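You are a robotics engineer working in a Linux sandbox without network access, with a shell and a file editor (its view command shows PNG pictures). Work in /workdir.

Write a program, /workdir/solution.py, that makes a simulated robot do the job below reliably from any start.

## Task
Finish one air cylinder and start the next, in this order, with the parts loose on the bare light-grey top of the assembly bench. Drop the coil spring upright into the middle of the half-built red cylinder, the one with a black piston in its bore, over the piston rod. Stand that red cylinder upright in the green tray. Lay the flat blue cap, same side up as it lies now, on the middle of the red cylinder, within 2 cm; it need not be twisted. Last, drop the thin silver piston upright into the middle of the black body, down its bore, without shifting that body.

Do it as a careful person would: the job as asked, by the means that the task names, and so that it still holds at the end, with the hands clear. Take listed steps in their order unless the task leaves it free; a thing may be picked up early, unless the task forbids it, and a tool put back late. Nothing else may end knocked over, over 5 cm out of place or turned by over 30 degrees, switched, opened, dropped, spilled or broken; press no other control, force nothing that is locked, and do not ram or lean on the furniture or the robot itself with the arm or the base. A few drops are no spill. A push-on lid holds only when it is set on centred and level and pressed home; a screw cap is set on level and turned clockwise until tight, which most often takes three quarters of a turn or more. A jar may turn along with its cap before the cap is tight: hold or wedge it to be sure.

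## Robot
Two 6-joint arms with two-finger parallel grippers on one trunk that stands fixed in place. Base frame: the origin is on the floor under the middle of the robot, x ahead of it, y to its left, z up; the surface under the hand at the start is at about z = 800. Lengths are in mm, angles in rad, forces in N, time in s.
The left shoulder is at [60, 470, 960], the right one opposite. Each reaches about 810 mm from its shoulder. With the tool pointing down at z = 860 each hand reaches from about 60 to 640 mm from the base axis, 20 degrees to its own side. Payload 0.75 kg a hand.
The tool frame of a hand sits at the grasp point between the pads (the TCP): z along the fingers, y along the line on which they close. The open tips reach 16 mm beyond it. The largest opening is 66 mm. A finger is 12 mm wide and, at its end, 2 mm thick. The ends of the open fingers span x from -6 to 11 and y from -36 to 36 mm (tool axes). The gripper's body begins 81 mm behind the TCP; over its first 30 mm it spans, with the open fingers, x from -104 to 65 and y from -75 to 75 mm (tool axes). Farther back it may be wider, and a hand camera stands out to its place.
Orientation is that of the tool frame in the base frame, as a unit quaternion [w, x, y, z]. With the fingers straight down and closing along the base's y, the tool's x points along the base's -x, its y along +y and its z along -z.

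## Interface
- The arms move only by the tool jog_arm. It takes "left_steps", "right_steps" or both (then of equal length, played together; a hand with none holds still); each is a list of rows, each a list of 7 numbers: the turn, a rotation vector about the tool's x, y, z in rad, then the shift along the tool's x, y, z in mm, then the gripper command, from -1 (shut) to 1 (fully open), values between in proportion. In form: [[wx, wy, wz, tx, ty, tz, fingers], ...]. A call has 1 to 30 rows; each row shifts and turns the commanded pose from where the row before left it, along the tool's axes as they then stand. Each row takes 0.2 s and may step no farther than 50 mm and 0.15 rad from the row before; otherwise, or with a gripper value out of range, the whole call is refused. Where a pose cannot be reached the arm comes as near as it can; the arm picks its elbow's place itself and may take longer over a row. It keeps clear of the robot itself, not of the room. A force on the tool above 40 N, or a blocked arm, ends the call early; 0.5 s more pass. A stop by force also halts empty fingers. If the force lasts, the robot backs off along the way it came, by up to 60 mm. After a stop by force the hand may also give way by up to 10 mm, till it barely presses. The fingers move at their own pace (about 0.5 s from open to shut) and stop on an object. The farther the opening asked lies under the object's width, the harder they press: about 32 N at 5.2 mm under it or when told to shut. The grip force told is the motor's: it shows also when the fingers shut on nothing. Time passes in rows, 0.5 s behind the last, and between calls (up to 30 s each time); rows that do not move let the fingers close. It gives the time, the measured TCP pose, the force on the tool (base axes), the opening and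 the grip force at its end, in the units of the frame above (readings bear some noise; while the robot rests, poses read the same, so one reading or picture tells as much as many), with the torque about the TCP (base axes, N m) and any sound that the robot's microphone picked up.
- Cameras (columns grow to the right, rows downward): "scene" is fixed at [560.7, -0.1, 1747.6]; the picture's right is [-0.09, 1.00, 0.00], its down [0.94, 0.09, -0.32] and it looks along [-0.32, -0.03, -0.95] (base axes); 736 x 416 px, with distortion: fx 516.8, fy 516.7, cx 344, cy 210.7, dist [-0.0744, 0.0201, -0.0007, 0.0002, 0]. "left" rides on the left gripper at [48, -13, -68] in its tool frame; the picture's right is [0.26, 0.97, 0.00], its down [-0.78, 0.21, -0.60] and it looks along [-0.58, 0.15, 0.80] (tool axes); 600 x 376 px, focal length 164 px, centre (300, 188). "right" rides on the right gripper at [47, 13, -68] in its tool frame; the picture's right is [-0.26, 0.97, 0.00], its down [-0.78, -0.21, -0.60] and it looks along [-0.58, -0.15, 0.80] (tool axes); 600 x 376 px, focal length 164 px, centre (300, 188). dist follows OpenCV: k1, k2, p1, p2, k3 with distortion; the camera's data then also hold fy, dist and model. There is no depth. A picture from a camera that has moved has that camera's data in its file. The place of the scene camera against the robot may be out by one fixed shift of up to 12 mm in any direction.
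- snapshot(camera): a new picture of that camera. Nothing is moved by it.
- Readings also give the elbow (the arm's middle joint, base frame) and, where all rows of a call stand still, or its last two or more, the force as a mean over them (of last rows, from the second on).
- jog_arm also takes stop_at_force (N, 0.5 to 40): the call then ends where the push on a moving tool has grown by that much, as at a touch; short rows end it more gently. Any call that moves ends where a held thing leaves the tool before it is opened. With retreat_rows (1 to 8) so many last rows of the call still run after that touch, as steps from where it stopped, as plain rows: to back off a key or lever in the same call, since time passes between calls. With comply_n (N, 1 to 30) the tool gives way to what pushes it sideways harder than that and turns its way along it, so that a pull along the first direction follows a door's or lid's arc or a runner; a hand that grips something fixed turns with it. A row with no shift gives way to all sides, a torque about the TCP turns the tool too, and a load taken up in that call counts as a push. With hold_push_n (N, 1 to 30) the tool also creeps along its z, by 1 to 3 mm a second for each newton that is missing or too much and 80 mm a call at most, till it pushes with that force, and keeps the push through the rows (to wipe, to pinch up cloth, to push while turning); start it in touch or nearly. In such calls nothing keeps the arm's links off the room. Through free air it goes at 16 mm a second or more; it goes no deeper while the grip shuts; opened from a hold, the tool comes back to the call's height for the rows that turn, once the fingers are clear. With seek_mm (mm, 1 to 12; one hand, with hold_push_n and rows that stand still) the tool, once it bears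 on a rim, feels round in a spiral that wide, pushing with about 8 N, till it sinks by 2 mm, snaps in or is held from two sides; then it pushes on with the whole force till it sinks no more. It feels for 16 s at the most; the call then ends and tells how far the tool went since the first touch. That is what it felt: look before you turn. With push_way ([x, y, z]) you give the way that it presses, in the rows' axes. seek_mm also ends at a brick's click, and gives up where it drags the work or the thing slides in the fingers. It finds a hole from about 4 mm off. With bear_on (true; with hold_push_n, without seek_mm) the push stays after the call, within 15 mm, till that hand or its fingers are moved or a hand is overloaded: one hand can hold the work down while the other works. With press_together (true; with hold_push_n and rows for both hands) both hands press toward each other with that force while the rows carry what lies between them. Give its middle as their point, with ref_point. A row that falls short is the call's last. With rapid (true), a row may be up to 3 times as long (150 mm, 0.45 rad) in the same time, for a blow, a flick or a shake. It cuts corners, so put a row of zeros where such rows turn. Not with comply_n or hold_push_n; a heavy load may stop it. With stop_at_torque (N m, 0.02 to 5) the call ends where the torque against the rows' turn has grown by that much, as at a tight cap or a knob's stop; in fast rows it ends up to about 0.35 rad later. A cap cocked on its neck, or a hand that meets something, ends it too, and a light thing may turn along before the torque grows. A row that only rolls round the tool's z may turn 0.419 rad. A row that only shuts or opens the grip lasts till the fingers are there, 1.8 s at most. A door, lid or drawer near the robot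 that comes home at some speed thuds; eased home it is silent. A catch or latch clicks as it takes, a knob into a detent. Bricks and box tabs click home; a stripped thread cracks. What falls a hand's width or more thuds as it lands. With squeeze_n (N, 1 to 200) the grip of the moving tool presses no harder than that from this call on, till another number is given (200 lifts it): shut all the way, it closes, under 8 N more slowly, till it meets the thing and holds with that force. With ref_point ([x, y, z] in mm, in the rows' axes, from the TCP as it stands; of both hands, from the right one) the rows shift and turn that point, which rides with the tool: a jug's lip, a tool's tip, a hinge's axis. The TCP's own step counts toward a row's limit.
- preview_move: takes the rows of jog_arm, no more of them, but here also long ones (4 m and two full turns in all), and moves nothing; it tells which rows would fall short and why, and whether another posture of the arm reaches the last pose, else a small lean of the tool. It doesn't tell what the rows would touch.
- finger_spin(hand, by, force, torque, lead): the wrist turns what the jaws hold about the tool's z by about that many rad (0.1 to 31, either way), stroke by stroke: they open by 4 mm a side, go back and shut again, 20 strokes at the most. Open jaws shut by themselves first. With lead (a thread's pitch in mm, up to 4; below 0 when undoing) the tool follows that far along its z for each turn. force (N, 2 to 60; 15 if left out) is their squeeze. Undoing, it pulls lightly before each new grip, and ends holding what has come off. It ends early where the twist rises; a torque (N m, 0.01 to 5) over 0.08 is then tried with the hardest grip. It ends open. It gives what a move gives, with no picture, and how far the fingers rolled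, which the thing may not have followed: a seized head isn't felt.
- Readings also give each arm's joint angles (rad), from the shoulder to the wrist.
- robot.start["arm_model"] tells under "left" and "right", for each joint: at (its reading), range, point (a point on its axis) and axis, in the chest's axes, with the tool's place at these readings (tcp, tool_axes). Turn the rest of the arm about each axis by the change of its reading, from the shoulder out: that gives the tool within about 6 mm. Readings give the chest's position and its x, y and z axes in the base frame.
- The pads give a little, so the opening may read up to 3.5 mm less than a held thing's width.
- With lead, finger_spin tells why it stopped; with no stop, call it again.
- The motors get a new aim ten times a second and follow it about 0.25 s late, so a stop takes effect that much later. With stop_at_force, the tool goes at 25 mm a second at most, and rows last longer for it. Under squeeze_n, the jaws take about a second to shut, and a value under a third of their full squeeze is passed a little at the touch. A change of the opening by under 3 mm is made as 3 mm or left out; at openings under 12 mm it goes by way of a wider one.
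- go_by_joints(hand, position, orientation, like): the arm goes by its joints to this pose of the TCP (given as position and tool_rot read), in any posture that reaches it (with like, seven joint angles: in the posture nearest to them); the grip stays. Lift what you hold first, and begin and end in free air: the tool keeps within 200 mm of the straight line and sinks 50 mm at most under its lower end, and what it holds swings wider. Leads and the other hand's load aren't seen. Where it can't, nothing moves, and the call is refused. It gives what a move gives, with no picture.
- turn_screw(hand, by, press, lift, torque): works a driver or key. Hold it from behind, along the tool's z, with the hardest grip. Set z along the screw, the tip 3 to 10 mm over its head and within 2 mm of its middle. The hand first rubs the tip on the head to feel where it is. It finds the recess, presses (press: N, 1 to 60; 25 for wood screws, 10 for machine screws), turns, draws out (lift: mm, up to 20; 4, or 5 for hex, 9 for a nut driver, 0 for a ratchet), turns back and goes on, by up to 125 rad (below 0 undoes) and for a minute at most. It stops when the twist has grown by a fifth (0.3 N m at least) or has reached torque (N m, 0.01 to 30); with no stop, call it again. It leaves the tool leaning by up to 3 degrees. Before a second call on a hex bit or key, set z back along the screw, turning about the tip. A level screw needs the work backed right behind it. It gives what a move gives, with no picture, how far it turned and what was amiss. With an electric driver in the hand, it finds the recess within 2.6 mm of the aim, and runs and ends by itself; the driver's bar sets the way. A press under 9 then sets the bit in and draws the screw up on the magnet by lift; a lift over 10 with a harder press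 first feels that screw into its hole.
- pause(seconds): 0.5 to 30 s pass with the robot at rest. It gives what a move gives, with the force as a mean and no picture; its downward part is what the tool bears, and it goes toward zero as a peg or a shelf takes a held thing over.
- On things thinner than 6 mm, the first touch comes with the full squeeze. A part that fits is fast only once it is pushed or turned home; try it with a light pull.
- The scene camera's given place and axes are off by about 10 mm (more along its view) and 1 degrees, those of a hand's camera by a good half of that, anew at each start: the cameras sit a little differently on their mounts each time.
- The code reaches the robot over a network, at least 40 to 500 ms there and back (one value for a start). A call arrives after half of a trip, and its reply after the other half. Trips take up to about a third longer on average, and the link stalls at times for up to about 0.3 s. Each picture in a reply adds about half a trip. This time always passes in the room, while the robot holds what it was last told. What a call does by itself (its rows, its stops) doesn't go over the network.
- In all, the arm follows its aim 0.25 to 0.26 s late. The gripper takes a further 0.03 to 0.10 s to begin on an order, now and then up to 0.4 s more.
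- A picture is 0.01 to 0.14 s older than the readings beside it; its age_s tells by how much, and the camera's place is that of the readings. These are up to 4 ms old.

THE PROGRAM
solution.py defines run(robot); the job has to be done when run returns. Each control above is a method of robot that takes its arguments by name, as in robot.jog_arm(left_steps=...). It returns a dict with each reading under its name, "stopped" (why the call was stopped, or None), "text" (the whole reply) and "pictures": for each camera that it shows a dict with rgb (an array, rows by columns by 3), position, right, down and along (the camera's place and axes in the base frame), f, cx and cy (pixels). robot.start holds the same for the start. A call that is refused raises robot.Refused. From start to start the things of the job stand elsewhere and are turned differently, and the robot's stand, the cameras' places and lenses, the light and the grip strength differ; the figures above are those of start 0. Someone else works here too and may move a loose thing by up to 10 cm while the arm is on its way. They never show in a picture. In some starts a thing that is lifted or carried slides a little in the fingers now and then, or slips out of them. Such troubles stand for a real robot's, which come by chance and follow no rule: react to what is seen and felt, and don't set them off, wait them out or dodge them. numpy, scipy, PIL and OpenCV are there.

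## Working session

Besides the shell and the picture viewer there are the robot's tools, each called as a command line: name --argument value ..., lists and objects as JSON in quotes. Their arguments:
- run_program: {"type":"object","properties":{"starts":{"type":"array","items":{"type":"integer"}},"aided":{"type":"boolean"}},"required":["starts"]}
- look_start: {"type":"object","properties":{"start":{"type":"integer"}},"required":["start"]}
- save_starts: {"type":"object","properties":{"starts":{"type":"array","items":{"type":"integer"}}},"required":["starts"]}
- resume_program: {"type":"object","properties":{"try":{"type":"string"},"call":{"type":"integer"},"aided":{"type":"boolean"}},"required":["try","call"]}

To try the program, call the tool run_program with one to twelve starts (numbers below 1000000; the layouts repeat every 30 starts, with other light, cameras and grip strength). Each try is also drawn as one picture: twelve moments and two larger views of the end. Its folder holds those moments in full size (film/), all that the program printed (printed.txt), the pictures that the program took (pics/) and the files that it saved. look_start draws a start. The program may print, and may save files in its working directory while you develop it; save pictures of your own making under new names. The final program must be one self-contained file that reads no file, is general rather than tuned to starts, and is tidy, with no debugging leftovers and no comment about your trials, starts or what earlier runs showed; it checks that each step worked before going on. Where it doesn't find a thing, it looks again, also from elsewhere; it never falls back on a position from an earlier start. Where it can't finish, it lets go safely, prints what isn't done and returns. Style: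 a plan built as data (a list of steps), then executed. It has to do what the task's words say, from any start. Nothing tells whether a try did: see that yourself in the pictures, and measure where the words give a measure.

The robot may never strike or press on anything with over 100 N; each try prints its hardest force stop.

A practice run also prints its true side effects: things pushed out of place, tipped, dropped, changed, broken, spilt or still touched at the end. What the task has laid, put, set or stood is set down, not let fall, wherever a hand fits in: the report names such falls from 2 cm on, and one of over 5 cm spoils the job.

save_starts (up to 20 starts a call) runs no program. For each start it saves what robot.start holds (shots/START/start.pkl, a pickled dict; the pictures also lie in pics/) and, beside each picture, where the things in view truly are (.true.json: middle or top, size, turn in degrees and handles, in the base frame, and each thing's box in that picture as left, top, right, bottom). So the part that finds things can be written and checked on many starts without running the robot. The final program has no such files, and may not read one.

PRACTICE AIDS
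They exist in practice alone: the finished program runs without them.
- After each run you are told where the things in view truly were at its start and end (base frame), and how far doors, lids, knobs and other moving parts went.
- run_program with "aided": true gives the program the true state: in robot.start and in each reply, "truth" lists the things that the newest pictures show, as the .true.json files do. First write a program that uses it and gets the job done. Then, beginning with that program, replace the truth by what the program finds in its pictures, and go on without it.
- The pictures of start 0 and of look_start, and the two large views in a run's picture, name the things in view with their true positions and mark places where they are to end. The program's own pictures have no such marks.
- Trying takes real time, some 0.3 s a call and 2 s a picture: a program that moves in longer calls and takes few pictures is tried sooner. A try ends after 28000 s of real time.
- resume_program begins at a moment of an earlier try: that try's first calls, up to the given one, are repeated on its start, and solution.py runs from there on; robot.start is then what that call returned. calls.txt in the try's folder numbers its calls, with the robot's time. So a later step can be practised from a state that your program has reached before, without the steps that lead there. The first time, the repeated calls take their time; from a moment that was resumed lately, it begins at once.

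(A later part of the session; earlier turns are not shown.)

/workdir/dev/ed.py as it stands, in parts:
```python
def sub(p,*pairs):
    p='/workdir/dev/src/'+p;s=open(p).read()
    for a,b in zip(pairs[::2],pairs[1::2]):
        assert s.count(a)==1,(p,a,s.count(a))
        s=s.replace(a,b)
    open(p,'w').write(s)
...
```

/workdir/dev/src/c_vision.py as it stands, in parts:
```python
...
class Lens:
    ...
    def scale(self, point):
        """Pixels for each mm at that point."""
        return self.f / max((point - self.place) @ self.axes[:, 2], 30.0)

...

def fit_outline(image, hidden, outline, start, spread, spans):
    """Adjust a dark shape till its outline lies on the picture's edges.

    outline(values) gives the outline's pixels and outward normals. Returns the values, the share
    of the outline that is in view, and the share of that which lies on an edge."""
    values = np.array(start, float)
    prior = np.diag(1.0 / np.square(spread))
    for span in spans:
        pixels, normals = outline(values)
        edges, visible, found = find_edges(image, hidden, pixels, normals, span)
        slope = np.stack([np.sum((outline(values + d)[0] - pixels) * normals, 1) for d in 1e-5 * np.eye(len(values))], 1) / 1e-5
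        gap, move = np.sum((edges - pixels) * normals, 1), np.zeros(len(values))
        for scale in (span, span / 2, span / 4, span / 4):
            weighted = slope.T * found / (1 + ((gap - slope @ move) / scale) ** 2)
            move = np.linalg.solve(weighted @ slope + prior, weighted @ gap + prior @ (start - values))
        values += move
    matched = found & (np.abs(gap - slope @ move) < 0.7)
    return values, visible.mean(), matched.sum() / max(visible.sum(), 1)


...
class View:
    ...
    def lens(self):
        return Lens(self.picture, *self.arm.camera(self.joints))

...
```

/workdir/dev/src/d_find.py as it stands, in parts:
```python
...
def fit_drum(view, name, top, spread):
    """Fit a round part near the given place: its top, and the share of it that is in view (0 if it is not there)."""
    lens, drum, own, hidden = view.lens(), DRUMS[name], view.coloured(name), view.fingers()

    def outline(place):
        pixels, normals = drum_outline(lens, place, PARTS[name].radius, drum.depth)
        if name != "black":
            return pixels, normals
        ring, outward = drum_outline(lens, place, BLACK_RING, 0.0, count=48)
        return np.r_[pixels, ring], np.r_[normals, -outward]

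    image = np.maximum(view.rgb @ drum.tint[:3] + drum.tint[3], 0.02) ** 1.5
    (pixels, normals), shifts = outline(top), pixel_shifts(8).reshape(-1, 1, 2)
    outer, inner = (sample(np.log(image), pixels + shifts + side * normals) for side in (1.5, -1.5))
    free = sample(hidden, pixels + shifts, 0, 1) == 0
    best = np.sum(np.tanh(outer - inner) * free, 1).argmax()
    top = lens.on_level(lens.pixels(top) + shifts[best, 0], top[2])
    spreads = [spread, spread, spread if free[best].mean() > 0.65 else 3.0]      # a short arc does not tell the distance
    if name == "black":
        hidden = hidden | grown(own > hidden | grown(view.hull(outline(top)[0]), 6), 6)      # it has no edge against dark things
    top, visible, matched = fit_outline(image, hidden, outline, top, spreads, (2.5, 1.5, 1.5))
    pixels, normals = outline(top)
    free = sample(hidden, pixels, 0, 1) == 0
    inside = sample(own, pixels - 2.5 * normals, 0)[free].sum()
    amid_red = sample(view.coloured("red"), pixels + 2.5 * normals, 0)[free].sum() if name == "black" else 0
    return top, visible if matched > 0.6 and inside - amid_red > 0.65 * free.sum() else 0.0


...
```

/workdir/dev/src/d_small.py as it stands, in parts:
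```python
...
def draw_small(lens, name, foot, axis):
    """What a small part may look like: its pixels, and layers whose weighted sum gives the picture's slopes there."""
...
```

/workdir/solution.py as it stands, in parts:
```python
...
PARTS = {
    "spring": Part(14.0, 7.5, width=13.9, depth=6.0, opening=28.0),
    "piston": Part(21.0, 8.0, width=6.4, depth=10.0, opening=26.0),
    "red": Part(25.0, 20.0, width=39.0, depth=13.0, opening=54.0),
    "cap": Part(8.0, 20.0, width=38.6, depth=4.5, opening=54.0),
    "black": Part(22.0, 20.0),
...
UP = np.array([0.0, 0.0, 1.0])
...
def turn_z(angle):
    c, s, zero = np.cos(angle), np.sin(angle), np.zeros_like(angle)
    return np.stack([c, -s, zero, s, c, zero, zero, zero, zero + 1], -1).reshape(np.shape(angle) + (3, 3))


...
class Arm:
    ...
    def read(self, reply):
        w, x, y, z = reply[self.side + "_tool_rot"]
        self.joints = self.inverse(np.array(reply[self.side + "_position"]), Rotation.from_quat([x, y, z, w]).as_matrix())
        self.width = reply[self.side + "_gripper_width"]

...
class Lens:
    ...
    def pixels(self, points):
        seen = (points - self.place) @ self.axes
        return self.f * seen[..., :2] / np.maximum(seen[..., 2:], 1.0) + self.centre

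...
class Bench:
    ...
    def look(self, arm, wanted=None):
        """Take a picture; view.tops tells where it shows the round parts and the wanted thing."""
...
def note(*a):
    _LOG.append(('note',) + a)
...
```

```bash
cd /workdir/dev; cat src/d_small.py src/e_world.py
```

```text
# ---------------------------------------------------------------- finding the spring and the piston

SMALL = ("spring", "piston")

Fit = namedtuple("Fit", "foot score")      # score: the share of the picture's pattern there that the part explains


def slopes(image, blur):
    return np.array(np.gradient(cv2.GaussianBlur(image, (0, 0), blur)))


def draw_small(lens, name, foot, axis):
    """What a small part may look like: its pixels, and layers whose weighted sum gives the picture's slopes there."""
    frame = Rotation.align_vectors([axis], [UP])[0].as_matrix()

    def ring(radius, height, angles=ROUND):
        return lens.pixels(foot + (radius * turn_z(angles)[..., 0] + np.outer(height + 0 * angles, UP)) @ frame.T)

    outer = np.r_[ring(11, 0), ring(10.5 if name == "spring" else 7, PARTS[name].height)]
    corner = np.floor(outer.min(0)).astype(int) - 4
    size = np.ceil(outer.max(0)).astype(int) + 5 - corner
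    scale = lens.scale(foot)

    def paint(pixels, line=0.0):
        canvas = np.zeros(4 * size[::-1], np.uint8)
        points = np.rint((pixels - corner) * 64 + 24).astype(np.int32)
        if line:
            cv2.polylines(canvas, [points], False, 255, max(round(4 * scale * line), 1), shift=4)
        else:
            cv2.fillConvexPoly(canvas, cv2.convexHull(points), 255, shift=4)
        return cv2.resize(canvas, size.tolist(), interpolation=cv2.INTER_AREA) / 255

    layers, faces, uncovered = [], [], 1.0
    if name == "spring":
        layers = [paint(ring(6.75, 14 * ROUND / ROUND[-1], 6 * ROUND + phase), line=1.1) for phase in (0, 2.1, 4.2)]
    else:
        rod_end, rod_root, head, sole = ring(3.3, 20.5), ring(3.3, 3), ring(7.7, 3), ring(7.7, 0)
        for outline in (rod_end, np.r_[rod_end, rod_root], head, np.r_[head, sole]):
            faces.append(np.clip(paint(outline) + uncovered - 1, 0, 1))
            uncovered = uncovered - faces[-1]
    shadow = cv2.GaussianBlur(paint(ring(8, 0)), (0, 0), 3.5 * scale) * uncovered
    ramps = np.meshgrid(np.linspace(-1, 1, size[0]), np.linspace(-1, 1, size[1]))
    layers += [face * ramp for face in faces + [shadow] for ramp in (1, *ramps)]
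    window = paint(outer) > 0
    return corner + np.argwhere(window)[:, ::-1], np.array([slopes(layer, 0.9)[:, window].ravel() for layer in layers]).T


def fit_small(view, name, foot, hidden, span, axis=UP):
    """Look for a small part within so many pixels of a place."""
    lens, images = view.lens(), slopes(np.log(view.rgb.mean(2) + 0.3), 0.8)
    for span in (span, 2):
        pixels, basis = draw_small(lens, name, foot, axis)
        shifts = pixel_shifts(span)
        pixels = shifts.reshape(-1, 1, 2) + pixels
        free = np.tile(1.0 - sample(hidden, pixels, 0, 1), 2)
        values = np.hstack([sample(image, pixels, 0) for image in images]) * free
        count = basis.shape[1]
        gram = (free @ (basis[:, :, None] * basis[:, None]).reshape(len(basis), -1)).reshape(-1, count, count)
        sums = values @ basis
        explained = np.sum(np.linalg.solve(gram + 0.003 * np.eye(count), sums[..., None])[..., 0] * sums, 1)
        scores = (explained / (np.sum(values ** 2, 1) + len(basis) * 0.004 ** 2) * (free.mean(1) > 0.45)).reshape(shifts.shape[:2])
        row, column = np.array(np.unravel_index(scores[1:-1, 1:-1].argmax(), (2 * span - 1,) * 2)) + 1
        before, at, after = np.array([scores[row, column - 1:column + 2], scores[row - 1:row + 2, column]]).T
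        shift = shifts[row, column] + np.clip(0.5 * (before - after) / (before - 2 * at + after - 1e-9), -1, 1)
        middle = foot + axis * PARTS[name].height / 2
        foot = foot + lens.on_level(lens.pixels(middle) + shift, middle[2]) - middle
    return Fit(foot, at[0])


def large_things(view):
    """Mask of the fingers and of whatever is coloured, or dark and larger than the small parts."""
    dark = cv2.morphologyEx(view.coloured("black").astype(np.uint8), cv2.MORPH_OPEN, np.ones((19, 19)))
    return grown(view.coloured("red") | view.coloured("cap") | view.coloured("tray") | dark, 4) | view.fingers(3)


def stands_free(view, foot, hidden):
    """How surely (0 to 1) a small thing stands there on the plain bench, and not just a corner of a larger one."""
    lens, grey = view.lens(), view.rgb.mean(2)
    outline = lens.pixels(foot + np.concatenate([radius * CIRCLE + height * UP for radius, height in ((8, 0), (7.5, 14), (3.5, 21))]))
    body, scale = grown(view.hull(outline), 1), lens.scale(foot)
    band = grown(body, int(7 * scale + 2.5)) > grown(body, int(3 * scale + 1.5)) | view.fingers(3)
    free = (body > hidden).sum() / max(body.sum(), 1) * sample(np.ones_like(grey), outline, 0).mean()
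    if free < 0.6 or not band.any():
        return 0.0
    light, gradient = np.percentile(grey[band], 80), slopes(np.log(grey + 0.3), 1.0)
    plain = np.mean(np.abs(grey[band] / light - 1) < 0.16)
    weak, strong = np.linalg.eigvalsh(gradient[:, body > hidden] @ gradient[:, body > hidden].T) / (body > hidden).sum()
    rounded, bright = weak > 0.3 * strong, np.percentile(grey[body > 0], 10) > 0.22 * light
    distinct = np.sqrt(weak + strong) > 1.8 * np.percentile(np.hypot(*gradient)[band], 70)
    return free * plain ** 2 if plain > 0.42 and rounded and bright and distinct else 0.0


def find_small(view):
    """All small things that stand on plain, light ground: for each, the fits of both small parts and how sure it is."""
    lens, hidden = view.lens(), large_things(view)
    down, across = slopes(np.log(view.rgb.mean(2) + 0.3), 1.0) * (hidden == 0)
    a, b, c = (cv2.GaussianBlur(product, (0, 0), 3.5) for product in (across * across, across * down, down * down))
    busy = np.sqrt(np.maximum((a + c) / 2 - np.hypot((a - c) / 2, b), 0))
    peaks = np.argwhere((busy == ndimage.maximum_filter(busy, 19)) & (hidden == 0) & (busy > 0.009))[:, ::-1]
    for (column, row), place in zip(peaks, lens.on_level(peaks, BENCH + 6)):
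        if length(place - lens.place) < 370 and busy[row, column] > 5 * np.median(sample(busy, lens.pixels(place + 32 * CIRCLE))):
            piston = fit_small(view, "piston", place - 6 * UP, hidden, 9)
            spring = max((fit_small(view, "spring", foot, hidden, span) for foot, span in ((place - 6 * UP, 9), (piston.foot, 4))),
                         key=lambda fit: fit.score)
            best = max(spring, piston, key=lambda fit: fit.score)
            if best.score > 0.5 and (sure := stands_free(view, best.foot, hidden)):
                yield spring, piston, sure


def shows_in_bore(view, name, top):
    """Whether the spring's coil or the piston's rod shines, all round, in the dark bore of a body with that top."""
    level, radii, least = (-3.0, np.arange(5.2, 9.6, 0.5), 0.035) if name == "spring" else (1.5, np.arange(0.5, 7.0, 0.5), 0.07)
    shine = sample(view.rgb[..., 1], view.lens().pixels(top + level * UP + radii[:, None, None] * CIRCLE))
    rim = sample(view.coloured("red"), view.lens().pixels(top + 11.7 * CIRCLE), 0)
    note("bore", name, np.percentile(np.ptp(shine, axis=0), [10, 30, 50]) * 255, rim.mean())
    return np.percentile(np.ptp(shine, axis=0), 30) > least and (name == "piston" or rim.mean() > 0.92)


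# ---------------------------------------------------------------- what is known of the bench

BENCH_DEPTH = 350.0       # of the bare top, up to the fittings behind it
RIGHT_END = -620.0        # the bench goes on to the right; it is searched this far


class Mark:
    """A thing for as long as it stays put: the middle of its top (of the tray: of its floor)."""

    def __init__(self, name, top, heading=0.0):
        self.name, self.top, self.heading = name, np.array(top, float), heading
        self.ranged = name in DRUMS and np.isclose(top[2], BENCH + PARTS[name].height)      # its size in a picture tells its distance


def overlaps(name, point, mark):
    """Whether a part at that point is on or in the marked thing, and not beside it."""
    if mark.name == "tray":
        return beyond_tray(point - mark.top, mark.heading) < 0
    return length((point - mark.top)[:2]) < PARTS[name].radius + PARTS[mark.name].radius - 3


Sighting = namedtuple("Sighting", "arm joints mark seen")     # seen: the top in the camera's frame


def calibrate(arms, sightings):
    """Adjust the arms' errors and the marks till all sightings of each mark agree."""
    marks = list(dict.fromkeys(s.mark for s in sightings))
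    size = len(ERROR_SPREAD) + len(PARTS)
    tops = np.array([mark.top for mark in marks])
    groups = []
    for arm in arms:
        own = [s for s in sightings if s.arm is arm]
        if own:
            groups.append((arm, np.array([s.joints for s in own]), np.array([s.seen for s in own]), [marks.index(s.mark) for s in own],
                           [list(PARTS).index(s.mark.name) for s in own], np.array([s.mark.ranged for s in own])))

    def unpack(values):
        return values[:size * len(groups)].reshape(-1, size), np.c_[values[size * len(groups):].reshape(-1, 2), np.zeros(len(marks))]

    def misfit(values):
        scaled, moves = unpack(values)
        rows = [scaled.ravel()]
        for own, (arm, joints, seen, index, kind, ranged) in zip(scaled, groups):
            errors, size_errors = own[:-len(PARTS)] * ERROR_SPREAD, own[-len(PARTS):]
            place, axes = arm.camera(joints, errors)
            gap = np.einsum("nij,ni->nj", axes, (tops + moves)[index] - place) - seen
            far = length(seen) / 100
            along = np.sum(gap * unit(seen), 1)
            across = (gap - along[:, None] * unit(seen)) / (np.where(ranged, 0.25, 0.35) * far)[:, None]
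            both = np.c_[across, ranged * (along / (0.8 * far ** 2) + size_errors[kind])]
            rows.append((both / (1 + length(both)[:, None] ** 2 / 9) ** 0.3).ravel())
        return np.concatenate(rows)

    start = [np.r_[group[0].errors / ERROR_SPREAD, np.zeros(len(PARTS))] for group in groups] + [np.zeros(2 * len(marks))]
    scaled, moves = unpack(least_squares(misfit, np.concatenate(start), method="lm", ftol=1e-4).x)
    for own, group in zip(scaled, groups):
        group[0].errors = own[:-len(PARTS)] * ERROR_SPREAD
    for mark, move in zip(marks, moves):
        mark.top += move


class Bench:
    """The bench's outline and the things on it, kept up to date from the pictures."""

    def __init__(self, arms):
        self.arms = arms
        self.near, self.left = 290.0, 200.0       # cautious, until they are measured
        self.marks, self.sightings = {}, []

    @property
    def far(self):
        return self.near + BENCH_DEPTH

    def measure_outline(self, views, slack):
        self.near = find_bench_edge(views, 0, -1, slack) or self.near
        self.left = find_bench_edge(views, 1, 1, slack) or self.left
        note("outline", self.near, self.far, self.left)

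    def bears(self, point):
        return self.near < point[0] < self.far + 8 and RIGHT_END < point[1] < self.left

    def grid(self, margin, cell):
        xs, ys = np.arange(self.near + margin, self.far - margin, cell), np.arange(RIGHT_END + margin, self.left - margin, cell)
        return np.stack(np.meshgrid(xs, ys, BENCH), -1).reshape(-1, 3)

    def floor_at(self, point, name):
        """The height of a part's foot when it stands at that place."""
        tray, red = self.marks.get("tray"), self.marks.get("red")
        if name == "cap" and red and overlaps(name, point, red):
            return red.top[2] - 2
        return BENCH + TRAY_FLOOR * bool(tray and overlaps(name, point, tray))

    def expect(self, name, point):
        """Mark a part that has been let go at or over that place."""
        self.marks[name] = Mark(name, [point[0], point[1], self.floor_at(point, name) + PARTS[name].height])

    def is_over(self, name, target):
        return overlaps(name, self.marks[name].top, self.marks[target])

    def add_sighting(self, view, mark, top):
        lens = view.lens()
        self.sightings.append(Sighting(view.arm, view.joints, mark, (top - lens.place) @ lens.axes))

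    def track(self, view, mark):
        """Where the picture shows a thing's top, if it is still about at its mark."""
        lens, name = view.lens(), mark.name
        far = length(mark.top - lens.place)
        if far > 400 or (mark.top - lens.place) @ lens.axes[:, 2] < 0.4 * far:
            return None
        if name == "tray":
            top, heading, visible, matched = fit_tray([view], mark.top[:2] - 21, mark.top[:2] + 21, mark.heading + np.arange(-3, 4) * 0.04)
            note("seen", name, top - mark.top, visible, matched)
            if visible > 0.3 and matched > 0.8:
                mark.top, mark.heading = top, heading
                return top
        elif name in SMALL:
            height = PARTS[name].height * UP
            foot, score = fit_small(view, name, mark.top - height, large_things(view), 13)
            rival = 0.0 if name == "spring" else fit_small(view, "spring", foot, large_things(view), 3).score
            note("seen", name, foot + height - mark.top, score, rival)
            if score > max(0.45, rival + 0.07):
                self.add_sighting(view, mark, foot + height)
                return foot + height
        else:
            for start in [mark.top] + find_drums(view, name, mark.top[2] - PARTS[name].height):
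                top, visible = fit_drum(view, name, start, 30.0)
                if visible > 0.15 and length(top - mark.top) < 6 + 0.04 * far:
                    note("seen", name, top - mark.top, visible)
                    if visible > 0.75:
                        self.add_sighting(view, mark, top)
                    return top
        return None

    def look(self, arm, wanted=None):
        """Take a picture; view.tops tells where it shows the round parts and the wanted thing."""
        view = View(arm, arm.robot.snapshot(camera=arm.side)["pictures"][arm.side])
        tops = {name: self.track(view, mark) for name, mark in self.marks.items() if name in DRUMS or name == wanted}
        pixels = {name: view.lens().pixels(top) for name, top in tops.items() if top is not None}
        if pixels and self.sightings:
            calibrate(self.arms, self.sightings)
        view.tops = {name: view.lens().on_level(pixel, self.marks[name].top[2]) for name, pixel in pixels.items()}
        note("state", {a.side: (a.errors.copy(), a.mount_error.copy()) for a in self.arms}, {n: m.top.copy() for n, m in self.marks.items()}, view.tops)
        return view

    def candidates(self, view, name):
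        """Tops of what may be this part in a picture, each with a vote for or against it."""
        if name in DRUMS:
            return [(top, 100 / length(top - view.lens().place)) for top in find_drums(view, name) if self.bears(top)]
        found = []
        for spring, piston, sure in find_small(view):
            lead = piston.score - spring.score - 0.05
            foot, vote = (piston.foot, sure * lead) if name == "piston" else (spring.foot, -sure * lead)
            if self.bears(foot) and all(length((foot - mark.top)[:2]) > 26 for mark in self.marks.values() if mark.name in DRUMS):
                found.append((foot + PARTS[name].height * UP, vote))
        return found

    def locate(self, name, views):
        """Mark a thing where most of the pictures show it. Tells whether they do."""
        if name == "tray":
            low, high = np.array([self.near + 20, RIGHT_END]), np.array([self.far - 12, self.left])
            top, heading, visible, matched = fit_tray(views, low, high, np.arange(0, np.pi, 0.05))
            note("locate", name, top, visible, matched)
            if visible > 0.6 and matched > 0.7:
                self.marks[name] = Mark(name, top, heading)
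            return name in self.marks
        hits = [(view, top, vote) for view in views for top, vote in self.candidates(view, name)]
        groups = [[hit for hit in hits if length(hit[1] - top) < (45 if name in DRUMS else 15)] for _, top, _ in hits]
        votes = [sum(vote for _, _, vote in group) for group in groups]
        note("locate", name, [(np.round(h[1]), round(v, 2)) for h, v in zip(hits, votes)])
        if max(votes, default=0) <= 0:
            return False
        group = groups[np.argmax(votes)]
        self.expect(name, np.median([top for _, top, _ in group], 0))
        for view, top in {view: top for view, top, _ in group}.items():
            self.add_sighting(view, self.marks[name], top)
        calibrate(self.arms, self.sightings)
        return True
```

```bash
cd /workdir/dev; cat src/f_plan.py src/g_job.py; cat hook.py
```

```text
# ---------------------------------------------------------------- choosing how the hand stands

LEANS, TURNS = np.arange(0.15, 0.81, 0.05), np.arange(0.2, 3.4, 0.1)
STANDOFF = 35.0, 45.0     # how far up and back the hand first looks at a thing
WORST_STRAIN = 30.0


def hand_points(opening):
    """Outermost points of the fingers and the gripper's body, seen from the fingertips."""
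    half = opening / 2
    points = [(x, half + y, z) for y, z, xs in ((2, 0, (-5, 5)), (6, -10, (-8, 7)), (10, -20, (-12, 9)), (19, -40, (-18, 14))) for x in xs]
    points += [(-106, 25, -97), (-70, 25, -97), (-30, 75, -97), (30, 75, -97), (65, 30, -84), (80, 30, -115)]
    return np.array([np.multiply(point, [1, side, 1]) for point in points for side in (-1, 1)])


def room(bench, arm, pose, opening, ignored=()):
    """The least distance between the hand at a pose and what stands on and around the bench."""
    points = pose[:3] + hand_points(opening) @ arm.axes_at(pose).T
    x, y, z = points.T
    obstacles = [                                                               # distance beside it, and its top
        (x - 198, 850),                                                         # the robot's platform
        (length((points - arm.shoulder)[:, :2]) - 85, 1200),                    # the arm's own base
        (np.maximum(bench.far - 4 - x, y - bench.left + 220), 832),             # the cable duct
        (bench.far + 42 - x, 960),                                              # the fittings behind it
        (bench.left + 70 - y, 1000),                                            # the next station
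        (60 - length(points - pose[:3]), BENCH)]                                # the bench, but for the fingers
    for name, mark in bench.marks.items():
        if name == "tray":
            obstacles.append((np.abs(beyond_tray(points - mark.top, mark.heading) + 2) - 3, BENCH + TRAY_HEIGHT - 3))
        elif name not in ignored:
            obstacles.append((length((points - mark.top)[:, :2]) - PARTS[name].radius, mark.top[2]))
    return min(np.maximum(beside, z - top).min() for beside, top in obstacles)


def strain(bench, arm, pose, opening, ignored=()):
    """How ill a pose suits the arm, its camera and the room around the hand."""
    reach = length(arm.wrist_at(pose + [0, 0, 20, 0, 0]))
    if reach > REACH:
        return np.inf
    q = arm.joints_for(pose)
    if q[1] > 1.2 or q[2] > 3.0 or q[4] > 2.1 or abs(q[5]) > 2.95:
        return np.inf
    gap = min(room(bench, arm, place, opening, ignored) for place in (pose, arm.backed_off(pose, *STANDOFF)))
    return 8 * (pose[4] - 0.33) ** 2 + 0.4 * abs(pose[3] - arm.favoured_turn) + (max(reach - 550, 0) / 20) ** 2 + (max(8 - gap, 0) / 4) ** 2


def best_turn(bench, arm, tips, lean, opening, ignored):
    """The least strain with the fingertips at a place, and the turn that has it."""
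    return min((strain(bench, arm, np.r_[tips, turn, lean], opening, ignored), turn) for turn in TURNS)


def free_spot(bench):
    """A clear place on the bench that both arms reach well."""
    spots = bench.grid(45, 15)
    cost = np.max([length(spots - arm.shoulder) for arm in bench.arms], 0)
    for name, mark in bench.marks.items():
        gap = beyond_tray(spots - mark.top, mark.heading) if name == "tray" else length((spots - mark.top)[:, :2]) - PARTS[name].radius
        cost += 10 * np.maximum(60 - gap, 0)
    return spots[cost.argmin()]


# Where a part is set down: so far from the top of the thing that it goes on; on the bare bench, at that place.
Seat = namedtuple("Seat", "strain on offset turn")


def best_seat(bench, arm, step, lean, direct=True):
    """The best place for the step's part: on its target, or else on the bench for another go."""
    part, places = PARTS[step.part], [(6.0, None, free_spot(bench))]
    if direct:
        along = turn_z(bench.marks[step.target].heading)[:, 0]
        places += [(abs(shift) / 50, step.target, shift * along) for shift in ((0, -25, 25, -50, 50) if step.target == "tray" else (0,))]
    seats = []
    for extra, on, offset in places:
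        tips = (bench.marks[on].top if on else 0) + offset + (part.height - part.depth) * UP
        cost, turn = best_turn(bench, arm, tips, lean, part.width + 10, (step.part, on))
        seats.append(Seat(cost + extra, on, offset, turn))
    return min(seats, key=lambda seat: seat.strain)


def best_grip(bench, step):
    """The arm, turn and lean with which to take the step's part; the lean is kept till it is set down."""
    part, ways = PARTS[step.part], []
    tips = bench.marks[step.part].top - part.depth * UP
    stack = [name for name, mark in bench.marks.items() if length((mark.top - tips)[:2]) < 25]
    for arm in bench.arms:
        for lean in LEANS:
            cost, turn = best_turn(bench, arm, tips, lean, part.opening, stack)
            if cost < WORST_STRAIN:
                ways.append((cost + best_seat(bench, arm, step, lean).strain, arm, turn, lean))
    note("grip", min([way[0] for way in ways], default=0))
    return min(ways, key=lambda way: way[0])[1:] if ways else None


# ---------------------------------------------------------------- doing the job

HIGH = 1040.0             # fingertips at this height pass over all that stands around the bench
LOOKOUT = 925.0           # their height for a wide view
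CLEAR = BENCH + 41.0      # what hangs lowest passes over the parts at this height
ATTEMPTS = 16

Load = namedtuple("Load", "name foot lean")      # a held part, its foot in the tool's frame, and the lean that keeps it upright


class Job:
    def __init__(self, robot):
        self.arms = [Arm(robot, side) for side in ("left", "right")]
        self.bench = Bench(self.arms)
        self.arm = None           # the arm that is over the bench
        self.load = None
        self.dice = np.random.default_rng(0)

    def park(self, arm):
        arm.rise(HIGH + 20)
        arm.travel((260, -420 * arm.sign, HIGH + 20, 0.6, 0.2))

    def safe_height(self):
        return CLEAR + (PARTS[self.load.name].height - PARTS[self.load.name].depth if self.load else 5.0)

    def go(self, arm, pose, opening=None):
        """Move an arm to a pose, over all that is on the bench; the other arm makes room first."""
        if arm is not self.arm:
            if self.arm:
                self.park(self.arm)
            self.arm = arm
            arm.travel(np.r_[pose[:2], HIGH, pose[3:]])
        arm.rise(self.safe_height())
        arm.opening = opening or arm.opening
        arm.travel(np.r_[pose[:2], max(pose[2], self.safe_height()), pose[3:]], step=25.0 if self.load else 35.0)
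        self.check_load()

    def look_from(self, arm, pose, wanted=None):
        self.go(arm, np.array(pose, float))
        return self.bench.look(arm, wanted)

    def survey(self):
        """Measure the bench, calibrate both arms and their cameras, and find the things."""
        bench, (left, right) = self.bench, self.arms
        for arm in self.arms:
            self.park(arm)
        note("survey")
        views = [self.look_from(left, pose) for pose in ((300, 130, HIGH, 0.9, 0.3), (420, 130, HIGH, 0.6, 0.45))]
        bench.measure_outline(views, slack=21)
        front, back, ys = bench.near + 50, bench.far - 175, np.linspace(bench.left - 120, -340, 4)
        for arm, (outer, inner) in ((left, ys[:2]), (right, ys[:1:-1])):
            for pose in ((front, outer, LOOKOUT, 0.9, 0.4), (back, outer, LOOKOUT, 0.6, 0.65),
                         (back, inner, LOOKOUT, 0.5, 0.6), (front, inner, LOOKOUT, 1.7, 0.45)):
                views.append(self.look_from(arm, pose))
            if not calibrate_mount([view for view in views if view.arm is arm]):
                raise Trouble(f"the {arm.side} camera does not show its fingers")
        for _ in range(2):
            bench.marks, bench.sightings = {}, []
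            for name in DRUMS:
                bench.locate(name, views)
            bench.measure_outline(views, slack=9)
        for name in ("tray", *SMALL):
            bench.locate(name, views)
        return True

    def lookouts(self):
        """Poses from which the bench can be searched; a held part stays low and upright."""
        height, lean = (self.safe_height(), self.load.lean) if self.load else (LOOKOUT - 25, 0.45)
        return [(arm, pose) for arm in ([self.arm] if self.load else self.arms) for spot in self.bench.grid(20, 60)
                for turn in np.array([0.2, 1.0, 1.8]) + self.dice.uniform(0, 0.6)
                if strain(self.bench, arm, pose := np.r_[spot[:2], height, turn, lean], arm.opening) < 3]

    def find(self, name, view=None):
        """Find a thing anew: in the given picture, or else by looking over the bench, from its last place outward."""
        bench, views = self.bench, [view] if view else []
        last = bench.marks.pop(name, None)
        if views and bench.locate(name, views):
            return
        note("search")
        cells, lookouts, shown = bench.grid(10, 20), self.lookouts(), []
        chance = 1 / (1 + (length(cells - last.top) / 110) ** 4) if last else np.ones(len(cells))
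        for arm, pose in lookouts:
            place, axes = arm.camera(arm.joints_for(pose))
            right, down, along = ((cells - place) @ axes).T
            inside = (np.abs(right) < 1.4 * along) & (-0.95 * along < down) & (down < -0.3 * along) & (length(cells - place) < 300)
            shown.append(inside * (1.0 if arm is self.arm else 0.5))
        for _ in range(12 * bool(lookouts)):
            best = np.argmax(shown @ chance)
            views.append(self.look_from(*lookouts[best]))
            if bench.locate(name, views[-3:]):
                return
            chance, shown[best] = np.where(shown[best], 0.15, 1.0) * chance, np.zeros(len(cells))
        if last:
            bench.marks[name] = last
        raise Trouble(f"the {name} part is nowhere to be seen")

    def see(self, name):
        """A new picture that shows the thing at its mark."""
        view = self.bench.look(self.arm, name)
        if name not in view.tops:
            self.find(name, view)
            raise Trouble(f"the {name} part was not at its place")
        return view

    def pick(self, step):
        name, part = step.part, PARTS[step.part]
        if not (grip := best_grip(self.bench, step)):
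            self.find(name)
            raise Trouble(f"no hand gets at the {name} part")
        arm, turn, lean = grip
        note("pick", name, arm.side, turn, lean)
        note(name + "0")
        self.go(arm, arm.backed_off(np.r_[self.bench.marks[name].top, turn, lean], *STANDOFF), part.opening)
        top = self.see(name).tops[name]
        self.go(arm, np.r_[top + 25 * UP, turn, lean])
        arm.come_down(np.r_[top + 15 * UP, turn, lean])
        note(name + "2")
        arm.lower(self.see(name).tops[name] + 6 * UP, pace=2.5, play=1.0)
        note(name + "3")
        top = self.see(name).tops[name]
        arm.lower(top - part.depth * UP, play=1.0)
        if arm.tool()[0][2] > top[2] - part.depth / 2:
            raise Trouble(f"the fingers did not get down round the {name} part")
        self.bench.marks[name] = Mark(name, top)
        arm.set_opening(0)
        if abs(arm.width - part.width) > 2.5:
            arm.set_opening(max(part.opening, arm.width + 9))
            raise Trouble(f"the fingers missed the {name} part")
        del self.bench.marks[name]
        tip, axes = arm.tool()
        self.load = Load(name, (top - part.height * UP - tip) @ axes * [1, 0, 1], lean)
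        note("load", (name, self.load.foot, UP @ axes, lean))
        note(name + "4"); self.bench.look(arm)
        arm.rise(self.safe_height())

    def check_load(self):
        """Notice a part that has left the fingers; it is then looked for under them."""
        if self.load and self.arm.width < PARTS[self.load.name].width / 2:
            name, self.load = self.load.name, None
            self.bench.expect(name, self.arm.tool()[0])
            raise Trouble(f"the {name} part slipped out of the fingers")

    def measure_load(self, view):
        """Follow a round part that slides in the fingers."""
        (tip, axes), name = self.arm.tool(), self.load.name
        if name in DRUMS:
            height = PARTS[name].height * UP
            top, visible = fit_drum(view, name, tip + axes @ self.load.foot + height, 10.0)
            note("slide", name, top - height - tip - axes @ self.load.foot, visible)
            if visible > 0.5:
                self.load = self.load._replace(foot=(top - height - tip) @ axes)

    def set_down(self, step, seat):
        """Carry the load to its seat, line it up, lower it and let go."""
        arm, bench, name = self.arm, self.bench, step.part
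        play, sink = (step.play, step.sink) if seat.on else (4.0, 0.5)

        def pose(height):
            stance = np.r_[base + seat.offset + height * UP, seat.turn, self.load.lean]
            return stance - np.r_[arm.axes_at(stance) @ self.load.foot, 0, 0]

        def tips(height):
            return base + seat.offset + height * UP - arm.tool()[1] @ self.load.foot

        def miss():
            return length((tips(0) - arm.tool()[0])[:2])

        base = bench.marks[seat.on].top if seat.on else np.zeros(3)
        note("seat", tuple(seat))
        self.go(arm, arm.backed_off(pose(-20), *STANDOFF))
        note(name + "6")
        if seat.on:
            view = self.see(seat.on)
            base = view.tops[seat.on]
            self.measure_load(view)
        self.go(arm, pose(24))
        arm.come_down(pose(17))
        arm.lower(tips(11), pace=2.5, play=2 * play)
        for trim in range(6):
            note(name + ("8" if trim else "7"))
            if seat.on and name in SMALL:      # a larger load hides its seat
                base = self.see(seat.on).tops[seat.on]
            note("gate", tips(3) - arm.tool()[0])
            if trim and miss() < play + 0.2 or arm.lower(tips(3), play=play):
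                break
        if miss() > play + 2:
            raise Trouble(f"the {name} part does not line up")
        rests = arm.lower(tips(-sink), pace=1.0, give=0.01)
        note("end", tips(0) - arm.tool()[0], rests)
        note(name + "9"); self.bench.look(arm)
        self.check_load()
        arm.set_opening(arm.width + 9)
        above, self.load = pose(30), None
        bench.expect(name, base + seat.offset)
        if seat.on in DRUMS:
            bench.marks[seat.on] = Mark(seat.on, base)
        arm.travel(above, step=12.0)
        note(name + "A")

    def look_down_on(self, name):
        """Bring an open hand over a thing and take a picture that shows it."""
        tips = self.bench.marks[name].top + 35 * UP
        if self.arm and length(self.arm.tool()[0] - tips) < 25:
            self.arm.set_opening(FULL_OPENING)
        else:
            ways = [(*best_turn(self.bench, arm, tips, lean, FULL_OPENING, ()), lean, arm) for arm in self.arms for lean in LEANS[::2]]
            _, turn, lean, arm = min(ways, key=lambda way: way[0] + (way[3] is not self.arm))
            self.go(arm, np.r_[tips, turn, lean], FULL_OPENING)
        return self.see(name)

    def has_arrived(self, step):
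        """Look whether the step's part sits where it should."""
        if step.part in SMALL:
            view = self.look_down_on(step.target)
            if shows_in_bore(view, step.part, view.tops[step.target]):
                del self.bench.marks[step.part]
                return True
            self.find(step.part, view)
            return False
        view = self.look_down_on(step.part)
        top = view.tops[step.part]
        if step.target == "tray":
            tray = self.bench.marks["tray"]
            return beyond_tray(top - tray.top, tray.heading) < -20 and share_around(view, "tray", top - 12 * UP, 30) > 0.5
        return self.bench.is_over(step.part, step.target) and share_around(view, step.target, top - 4 * UP, 32) < 0.03

    def advance(self, step):
        """Do the next thing that a step needs. Tells whether the step is done."""
        self.check_load()
        for name in (step.target,) if self.load else (step.target, step.part):
            if name not in self.bench.marks:
                self.find(name)
        if self.load:
            self.set_down(step, best_seat(self.bench, self.arm, step, self.load.lean))
        elif self.bench.is_over(step.part, step.target) and self.has_arrived(step):
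            return True
        else:
            self.pick(step)
        return False

    def let_go(self, step):
        """Put a part that is still held down on the bench, and take the hand away."""
        for _ in range(3):
            with suppress(Trouble):
                self.check_load()
                if self.load:
                    self.set_down(step, best_seat(self.bench, self.arm, step, self.load.lean, direct=False))
                if self.arm:
                    self.park(self.arm)
                return

    def persist(self, words, action):
        """Repeat an action till it tells that it is done. Tells whether it did."""
        setbacks = 0
        for _ in range(ATTEMPTS):
            for arm in self.arms:
                arm.favoured_turn = FAVOURED_TURNS[setbacks // 3 % len(FAVOURED_TURNS)]
            try:
                if action():
                    return True
            except Trouble as trouble:
                print(f"While trying to {words}: {trouble}.")
                setbacks += 1
        return False


def run(robot):
    job, steps = Job(robot), list(PLAN)
    if job.persist("survey the bench", job.survey):
        while steps and job.persist(steps[0].words, lambda: job.advance(steps[0])):
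            steps.pop(0)
    job.let_go(steps[0] if steps else None)
    for step in steps:
        print(f"Not done: {step.words}.")


import pickle as _pickle, traceback as _tb, time as _time
_LOG = []
def note(*a):
    _LOG.append(('note',) + a)
class _Rec:
    def __init__(s, r):
        s._r = r; s.start = r.start; s.Refused = r.Refused; s.truth = {}; s._t(r.start)
        _LOG.append(('start', {}, r.start))
    def _t(s, o):
        s.truth.update({t['name']: t for t in o.get('truth', []) if 'centre' in t})
    def __getattr__(s, n):
        def f(**k):
            o = getattr(s._r, n)(**k); s._t(o)
            _LOG.append((n, k, o if n == 'snapshot' else {a: b for a, b in o.items() if a != 'truth'}))
            return o
        return f
_run = run
def run(robot):
    np.set_printoptions(precision=2, suppress=True, linewidth=170)
    try:
        _run(_Rec(robot))
    except Exception:
        print(_tb.format_exc())
    print('calls', len([e for e in _LOG if e[0] != 'note']), 'pics', len([e for e in _LOG if e[0] == 'snapshot']), 'cpu %.0f' % _time.process_time())
    _pickle.dump(_LOG, open('log.pkl', 'wb'))
```

```bash
cd /workdir/dev; cat o9.py; echo ------; cat w2.py; echo -----; cat ed.py; echo ----; cat ck.py; ls; ls ..
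```

```text
from o6 import *
import load
fo=load.fit_outline
def spy(image,hidden,outline,*a):
    global last
    r=fo(image,hidden,outline,*a);last=(image,hidden,outline,r);return r
load.fit_outline=spy;R={}
for v in allviews():
    for n,tags in (('black',('piston6','piston7','piston8','pistonA')),('red',('spring6','spring7','spring8','red6','redA','cap6')),('cap',('cap3','cap6','capA'))):
        if v.tag in tags and n in v.E:
            st=v.E[n]+HEIGHT[n]*UP;t,vis=fit_drum(v,n,st,30.);image,h,outline,r=last;P,Nn=outline(t);free=sample(h,P,0,1)==0
            R.setdefault((n,v.tag),[]).append((r[2],sample(v.coloured(n),P-2.5*Nn,0)[free].mean(),length(t-st),int(v.run[9:])))
for k,r in R.items():
    r=np.array(r);print(k,len(r),'matched',np.sort(r[:,0])[[0,1,2,3,5,len(r)//2]],r[np.argsort(r[:,0])[:3],3].astype(int),'inside',np.sort(r[:,1])[[0,1,2,len(r)//2]])
------
from o6 import *
ims=[];S={n:[0,0,0] for n in DRUMS}
for v in allviews():
    if v.tag not in('survey','search'): continue
    lens=v.lens();hid=v.fingers()
    crop=lambda q,s:ims.append(cv2.putText(cv2.resize(cv2.getRectSubPix(v.picture['rgb'][:,:,::-1].copy(),(61,61),tuple(lens.pixels(q))),None,fx=2,fy=2),'%s:%d %s'%(v.run[9:],v.i,s),(2,12),0,0.4,(0,255,255)))
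    for n in DRUMS:
        if n not in v.E: continue
        top=v.E[n]+HEIGHT[n]*UP;p=drum_outline(lens,top,20,DRUMS[n].depth)[0]
        if v.E[n][2]>802: continue
        F=find_drums(v,n);ok=[f for f in F if length(f-top)<50]
        for f in F:
            if length(f-top)>=50: crop(f,'F %d'%f[0]);S[n][2]+=1
        if sample(hid,p,0,1).mean()<0.1 and length(top-lens.place)<450:
            S[n][1]+=1;S[n][0]+=bool(ok)
            if not ok: crop(top,'m %d'%length(top-lens.place))
print(S);cv2.imwrite('a.png',mont(ims[:72],12))
-----
def sub(p,*pairs):
    p='/workdir/dev/src/'+p;s=open(p).read()
    for a,b in zip(pairs[::2],pairs[1::2]):
        assert s.count(a)==1,(p,a,s.count(a))
        s=s.replace(a,b)
    open(p,'w').write(s)
def between(p,a,b,new):
    p='/workdir/dev/src/'+p;s=open(p).read();i=s.index(a);j=s.index(b,i) if b else len(s)
    open(p,'w').write(s[:i]+new+s[j:])
----
from data import *
for run in runs(*sys.argv[1:]):
    V=views(run)[1];L=log(run)
    v=[v for v in V if v.tag in('redA',)][-1:] or V[-1:];v=v[0];w=V[-1]
    bore=[e[3][1].round() for e in L if e[:2]==('note','bore')]
    k=[i for i,e in enumerate(L) if e[0]=='note' and e[1]=='cap6'];vis=[round(e[4],2) for i in k for e in L[i:i+6] if e[:3]==('note','seen','red')]
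    ends=[('%.0f'%e[2][2])+'B'*e[3] for e in L if e[:2]==('note','end')]
    print(run[9:],'spring',v.T['spring']-v.T['red'],'t%d'%v.full['spring']['tilt'],'cap',w.T['cap']-w.T['red'],'piston',w.T['piston']-w.T['black'],'t%d'%w.full['piston']['tilt'],'bore',*bore,'vis',*vis,'ends',*ends)
D.pkl
G.pkl
R0.pkl
R1.pkl
U.pkl
U2.pkl
a.png
a1.png
an.py
arm.py
b.sh
base.py
c1.py
cal.py
calls.py
ck.py
d1.py
d2.py
d3.py
d4.py
data.py
dims.py
e1.py
e2.py
ed.py
f1.py
f2.py
gaps.py
geo.py
gs.py
hook.py
inhand.py
j1.py
k1.py
k2.py
kin.py
load.py
m0.png
m1.png
m2.png
m2.py
m3.png
m4.png
mont.py
mv.py
notes.py
o1.py
o2.py
o3.py
o4.py
o5.py
o6.py
o7.py
o8.py
o9.py
old
p1.py
p2.py
p3.py
plot.py
q1.py
q2.py
reach.py
rel.py
rings.py
s1.py
s2.py
s3.py
s4.py
s5.py
s6.py
show.py
sn.py
snaps.py
src
t1.py
t2.py
t3.py
t4.py
t5.py
t6.py
t7.py
tab.py
tr.py
u1.py
u2.py
u3.py
u4.py
v1.py
v2.py
w1.py
w2.py
w3.py
x1.py
z1.py
zoom.py
dev
pics
runs
shots
solution.py
start0
```

```bash
cd /workdir/dev; cp -r src old/src_021; cat o6.py | head -30; python o9.py; python - <<'E'
from ed import *
sub('c_vision.py','def fit_outline(image, hidden, outline, start, spread, spans):','def fit_outline(image, hidden, outline, start, spread, spans, tolerance=0.7):','(np.abs(gap - slope @ move) < 0.7)','(np.abs(gap - slope @ move) < tolerance)')
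sub('d_find.py','spreads, (2.5, 1.5, 1.5))','spreads, (2.5, 1.5, 1.5), 0.7 * max(lens.scale(top), 1.0))')
E
./b.sh; python o9.py; python w2.py
```

```text
from data import *
import os
if not os.path.exists('G.pkl'):
    G=[]
    for run in runs('014','015','016','017','019','020','021'):
        for i,v in enumerate(calibrated(run)[:55]):
            v.arm.robot=None;v.run,v.i=run,i;del v.rgb;G.append(v)
    pickle.dump(G,open('G.pkl','wb'))
def allviews():
    for v in pickle.load(open('G.pkl','rb')):
        v.rgb=v.picture['rgb'].astype(np.float32)/255;yield v;del v.rgb
if __name__=='__main__':
    R={}
    for v in allviews():
        for n,tags in (('black',('piston6','piston7','piston8','pistonA')),('red',('spring6','spring7','spring8','springA','red2','red3','cap6')),('cap',('cap2','cap3','capA'))):
            if v.tag in tags and n in v.marks and n in v.E and length((v.marks[n]-v.E[n])[:2])<8:
                B=Bench([]);m=Mark(n,v.marks[n]);t=B.track(v,m);L=v.lens()
                R.setdefault(v.tag,[]).append((v.run,v.i,None if t is None else ((L.on_level(L.pixels(t),m.top[2])-v.E[n])@turn_z(v.arm.bearing(t)))[:2]))
    for tag,r in R.items():
        ref={a:c for a,b,c in R.get(tag[:-1]+'6',[]) if c is not None} if tag[-1] in '78' else {}
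        e=np.array([c-ref.get(a,0) for a,b,c in r if c is not None]);print(tag,len(r),'lost',[(a[9:],b) for a,b,c in r if c is None],np.median(e,0),np.percentile(np.abs(e-np.median(e,0)),[68,95],0).ravel())
    pickle.dump(R,open(sys.argv[1],'wb'))
('red', 'spring6') 54 matched [0.74 0.75 0.76 0.76 0.78 0.89] [75 66 85] inside [0.93 0.96 0.97 1.  ]
('red', 'spring7') 67 matched [0.87 0.87 0.93 1.   1.   1.  ] [82 58 58] inside [1. 1. 1. 1.]
('red', 'spring8') 74 matched [0.86 0.86 0.88 0.96 0.98 1.  ] [58 82 58] inside [1. 1. 1. 1.]
('red', 'red6') 54 matched [0.62 0.76 0.85 0.89 0.92 0.98] [48 88 58] inside [0.91 0.98 1.   1.  ]
('red', 'redA') 53 matched [0.78 0.81 0.82 0.85 0.89 1.  ] [48 88 58] inside [1. 1. 1. 1.]
('cap', 'cap3') 51 matched [0.9  0.97 0.99 0.99 0.99 1.  ] [73 67 74] inside [1. 1. 1. 1.]
('red', 'cap6') 55 matched [0.46 0.47 0.49 0.51 0.58 0.75] [71 71 73] inside [0. 0. 0. 1.]
('cap', 'cap6') 55 matched [0.78 0.85 0.85 0.87 0.87 0.91] [78 45 72] inside [0.95 0.96 0.96 1.  ]
('cap', 'capA') 50 matched [0.53 0.82 0.85 0.88 0.96 1.  ] [45 48 73] inside [0.92 1.   1.   1.  ]
('black', 'piston6') 46 matched [0.   0.85 0.86 0.87 0.88 0.93] [74 55 80] inside [0.92 0.93 0.94 1.  ]
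('black', 'piston7') 48 matched [0.69 0.7  0.86 0.87 0.89 0.97] [82 71 75] inside [1. 1. 1. 1.]
('black', 'piston8') 55 matched [0.74 0.74 0.79 0.88 0.9  0.98] [71 82 58] inside [1. 1. 1. 1.]
('black', 'pistonA') 38 matched [0.9  0.93 0.96 0.96 0.97 0.99] [75 82 59] inside [1. 1. 1. 1.]
('red', 'spring6') 54 matched [0.79 0.81 0.82 0.82 0.83 0.93] [66 66 55] inside [0.93 0.96 0.97 1.  ]
('red', 'spring7') 67 matched [0.96 0.98 1.   1.   1.   1.  ] [82 58 40] inside [1. 1. 1. 1.]
('red', 'spring8') 74 matched [1. 1. 1. 1. 1. 1.] [40 40 40] inside [1. 1. 1. 1.]
('red', 'red6') 54 matched [0.72 0.89 0.93 0.96 1.   1.  ] [48 58 78] inside [0.91 0.98 1.   1.  ]
('red', 'redA') 53 matched [0.93 0.94 0.94 0.96 0.97 1.  ] [41 48 58] inside [1. 1. 1. 1.]
('cap', 'cap3') 51 matched [0.94 0.99 1.   1.   1.   1.  ] [73 67 46] inside [1. 1. 1. 1.]
('red', 'cap6') 55 matched [0.46 0.47 0.49 0.51 0.68 0.83] [71 71 73] inside [0. 0. 0. 1.]
('cap', 'cap6') 55 matched [0.92 0.92 0.93 0.94 0.96 1.  ] [58 47 45] inside [0.95 0.96 0.96 1.  ]
('cap', 'capA') 50 matched [0.72 0.88 0.92 0.93 1.   1.  ] [45 48 73] inside [0.92 1.   1.   1.  ]
('black', 'piston6') 46 matched [0.   0.88 0.89 0.9  0.91 0.95] [74 58 55] inside [0.92 0.93 0.94 1.  ]
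('black', 'piston7') 48 matched [0.73 0.89 0.89 0.89 0.93 0.98] [82 71 75] inside [1. 1. 1. 1.]
('black', 'piston8') 55 matched [0.77 0.81 0.86 0.9  0.94 0.99] [82 71 58] inside [1. 1. 1. 1.]
('black', 'pistonA') 38 matched [0.93 0.93 0.96 0.96 0.98 1.  ] [75 82 59] inside [1. 1. 1. 1.]
{'red': [343, 343, 0], 'black': [294, 295, 0], 'cap': [275, 275, 0]}/workdir/dev/o9.py:12: RuntimeWarning: Mean of empty slice.
  R.setdefault((n,v.tag),[]).append((r[2],sample(v.coloured(n),P-2.5*Nn,0)[free].mean(),length(t-st),int(v.run[9:])))
numpy/_core/_methods.py:144: RuntimeWarning: invalid value encountered in scalar divide
  ret = ret.dtype.type(ret / rcount)
/workdir/dev/o9.py:12: RuntimeWarning: Mean of empty slice.
  R.setdefault((n,v.tag),[]).append((r[2],sample(v.coloured(n),P-2.5*Nn,0)[free].mean(),length(t-st),int(v.run[9:])))
numpy/_core/_methods.py:144: RuntimeWarning: invalid value encountered in scalar divide
  ret = ret.dtype.type(ret / rcount)
```

```bash
cd /workdir/dev; cat m2.py; cat data.py; cat ../runs/021_start71/printed.txt ../runs/021_start73/printed.txt; python m2.py 2 1 021_start71:cap6 021_start73:cap6
```

```text
from load import *
# m2.py cols scale run:i,j,k ...
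cols,sc=int(sys.argv[1]),float(sys.argv[2]);ims=[]
for a in sys.argv[3:]:
    run,ks=a.split(':');arms,V=views(run)
    for k in ks.split(','):
        if k.lstrip('-').isdigit(): i=int(k)%len(V)
        else: i=next(i for i,v in enumerate(V) if v.tag==k)
        v=V[i];im=cv2.resize(v.picture['rgb'][:,:,::-1],None,fx=sc,fy=sc,interpolation=cv2.INTER_AREA)
        cv2.putText(im,f'{run.split("start")[1]}:{i} {v.arm.side[0]} {v.tag}',(3,14),0,0.45,(0,255,255),1);ims.append(im)
cv2.imwrite('a.png',mont(ims,cols))
from load import *
import copy
HEIGHT = dict(spring=14, piston=21, red=25, black=22, cap=8, tray=3)
def calibrated(run):
    """views with the arm errors as they were right after each look; v.E[name] = true foot mapped into the program's frame"""
    arms,V=views(run);L=log(run);S=[e for e in L if e[:2]==('note','state')]
    first=next(i for i,s in enumerate(S) if s[3])
    tops=S[first][3];names=[n for n in tops if n in DRUMS];T0={}
    for v in V[:first]: T0.update(v.T)
    e=np.array([complex(*tops[n][:2]) for n in names]);t=np.array([complex(*T0[n][:2]) for n in names])
    r=np.sum((e-e.mean())*np.conj(t-t.mean()));r/=abs(r)
    for i,v in enumerate(V):
        s=S[max(min(i,len(S)-1),first)];v.arm=copy.copy(v.arm);v.arm.errors,v.arm.mount_error=s[2][v.arm.side];v.marks,v.tops=s[3],s[4]
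        v.E={}
        for n in v.T:
            z=e.mean()+r*(complex(*v.T[n][:2])-t.mean());v.E[n]=np.array([z.real,z.imag,v.full[n]['foot_top_z'][0]])
    return V
RUNS=['013_start0','013_start2','013_start5','013_start10','013_start15','013_start18','010_start8']
def runs(*pats): return [p.split('/')[-1] for pat in pats for p in sorted(glob.glob(f'/workdir/runs/{pat}' + ('' if '_' in pat else '_*')),key=lambda p:int(p.split('start')[1]))]
While trying to drop the thin piston into the black body: the piston part was not at its place.
calls 279 pics 43 cpu 21
calls 290 pics 44 cpu 19
```

View /workdir/dev/a.png

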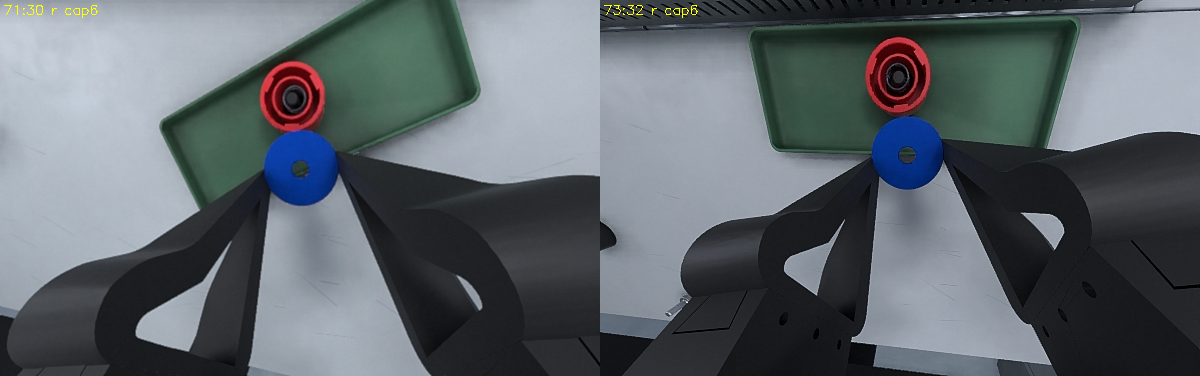

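```bash
cd /workdir/dev; python - <<'E'
from ed import *
sub('d_small.py','def draw_small(lens, name, foot, axis):','def draw_small(lens, name, foot):',
'''    frame = Rotation.align_vectors([axis], [UP])[0].as_matrix()

''','',
'lens.pixels(foot + (radius * turn_z(angles)[..., 0] + np.outer(height + 0 * angles, UP)) @ frame.T)','lens.pixels(foot + radius * turn_z(angles)[..., 0] + np.outer(height, UP))',
'hidden, span, axis=UP):','hidden, span):','draw_small(lens, name, foot, axis)','draw_small(lens, name, foot)','foot + axis * PARTS','foot + UP * PARTS')
sub('g_job.py','''        note(name + "4"); self.bench.look(arm)
''','''        note(name + "4")
''','''        note(name + "9"); self.bench.look(arm)
''','''        note(name + "9")
''','rests = arm.lower','arm.lower',', rests)',', False)')
E
cat > f.sh <<'E'
#!/bin/bash
cd /workdir/dev; cat src/*.py | grep -v '^ *note(' | sed -e :a -e '/^\n*$/{$d;N;ba' -e '}' > ../solution.py; python -c "import ast;ast.parse(open('/workdir/solution.py').read())"; python -m pyflakes ../solution.py 2>/dev/null; grep -n 'note\|truth\|pickle' ../solution.py; wc ../solution.py
E
chmod +x f.sh; ./f.sh; tail -15 ../solution.py
```

```text
 1204  7780 61725 ../solution.py
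                    return True
            except Trouble as trouble:
                print(f"While trying to {words}: {trouble}.")
                setbacks += 1
        return False


def run(robot):
    job, steps = Job(robot), list(PLAN)
    if job.persist("survey the bench", job.survey):
        while steps and job.persist(steps[0].words, lambda: job.advance(steps[0])):
            steps.pop(0)
    job.let_go(steps[0] if steps else None)
    for step in steps:
        print(f"Not done: {step.words}.")
```

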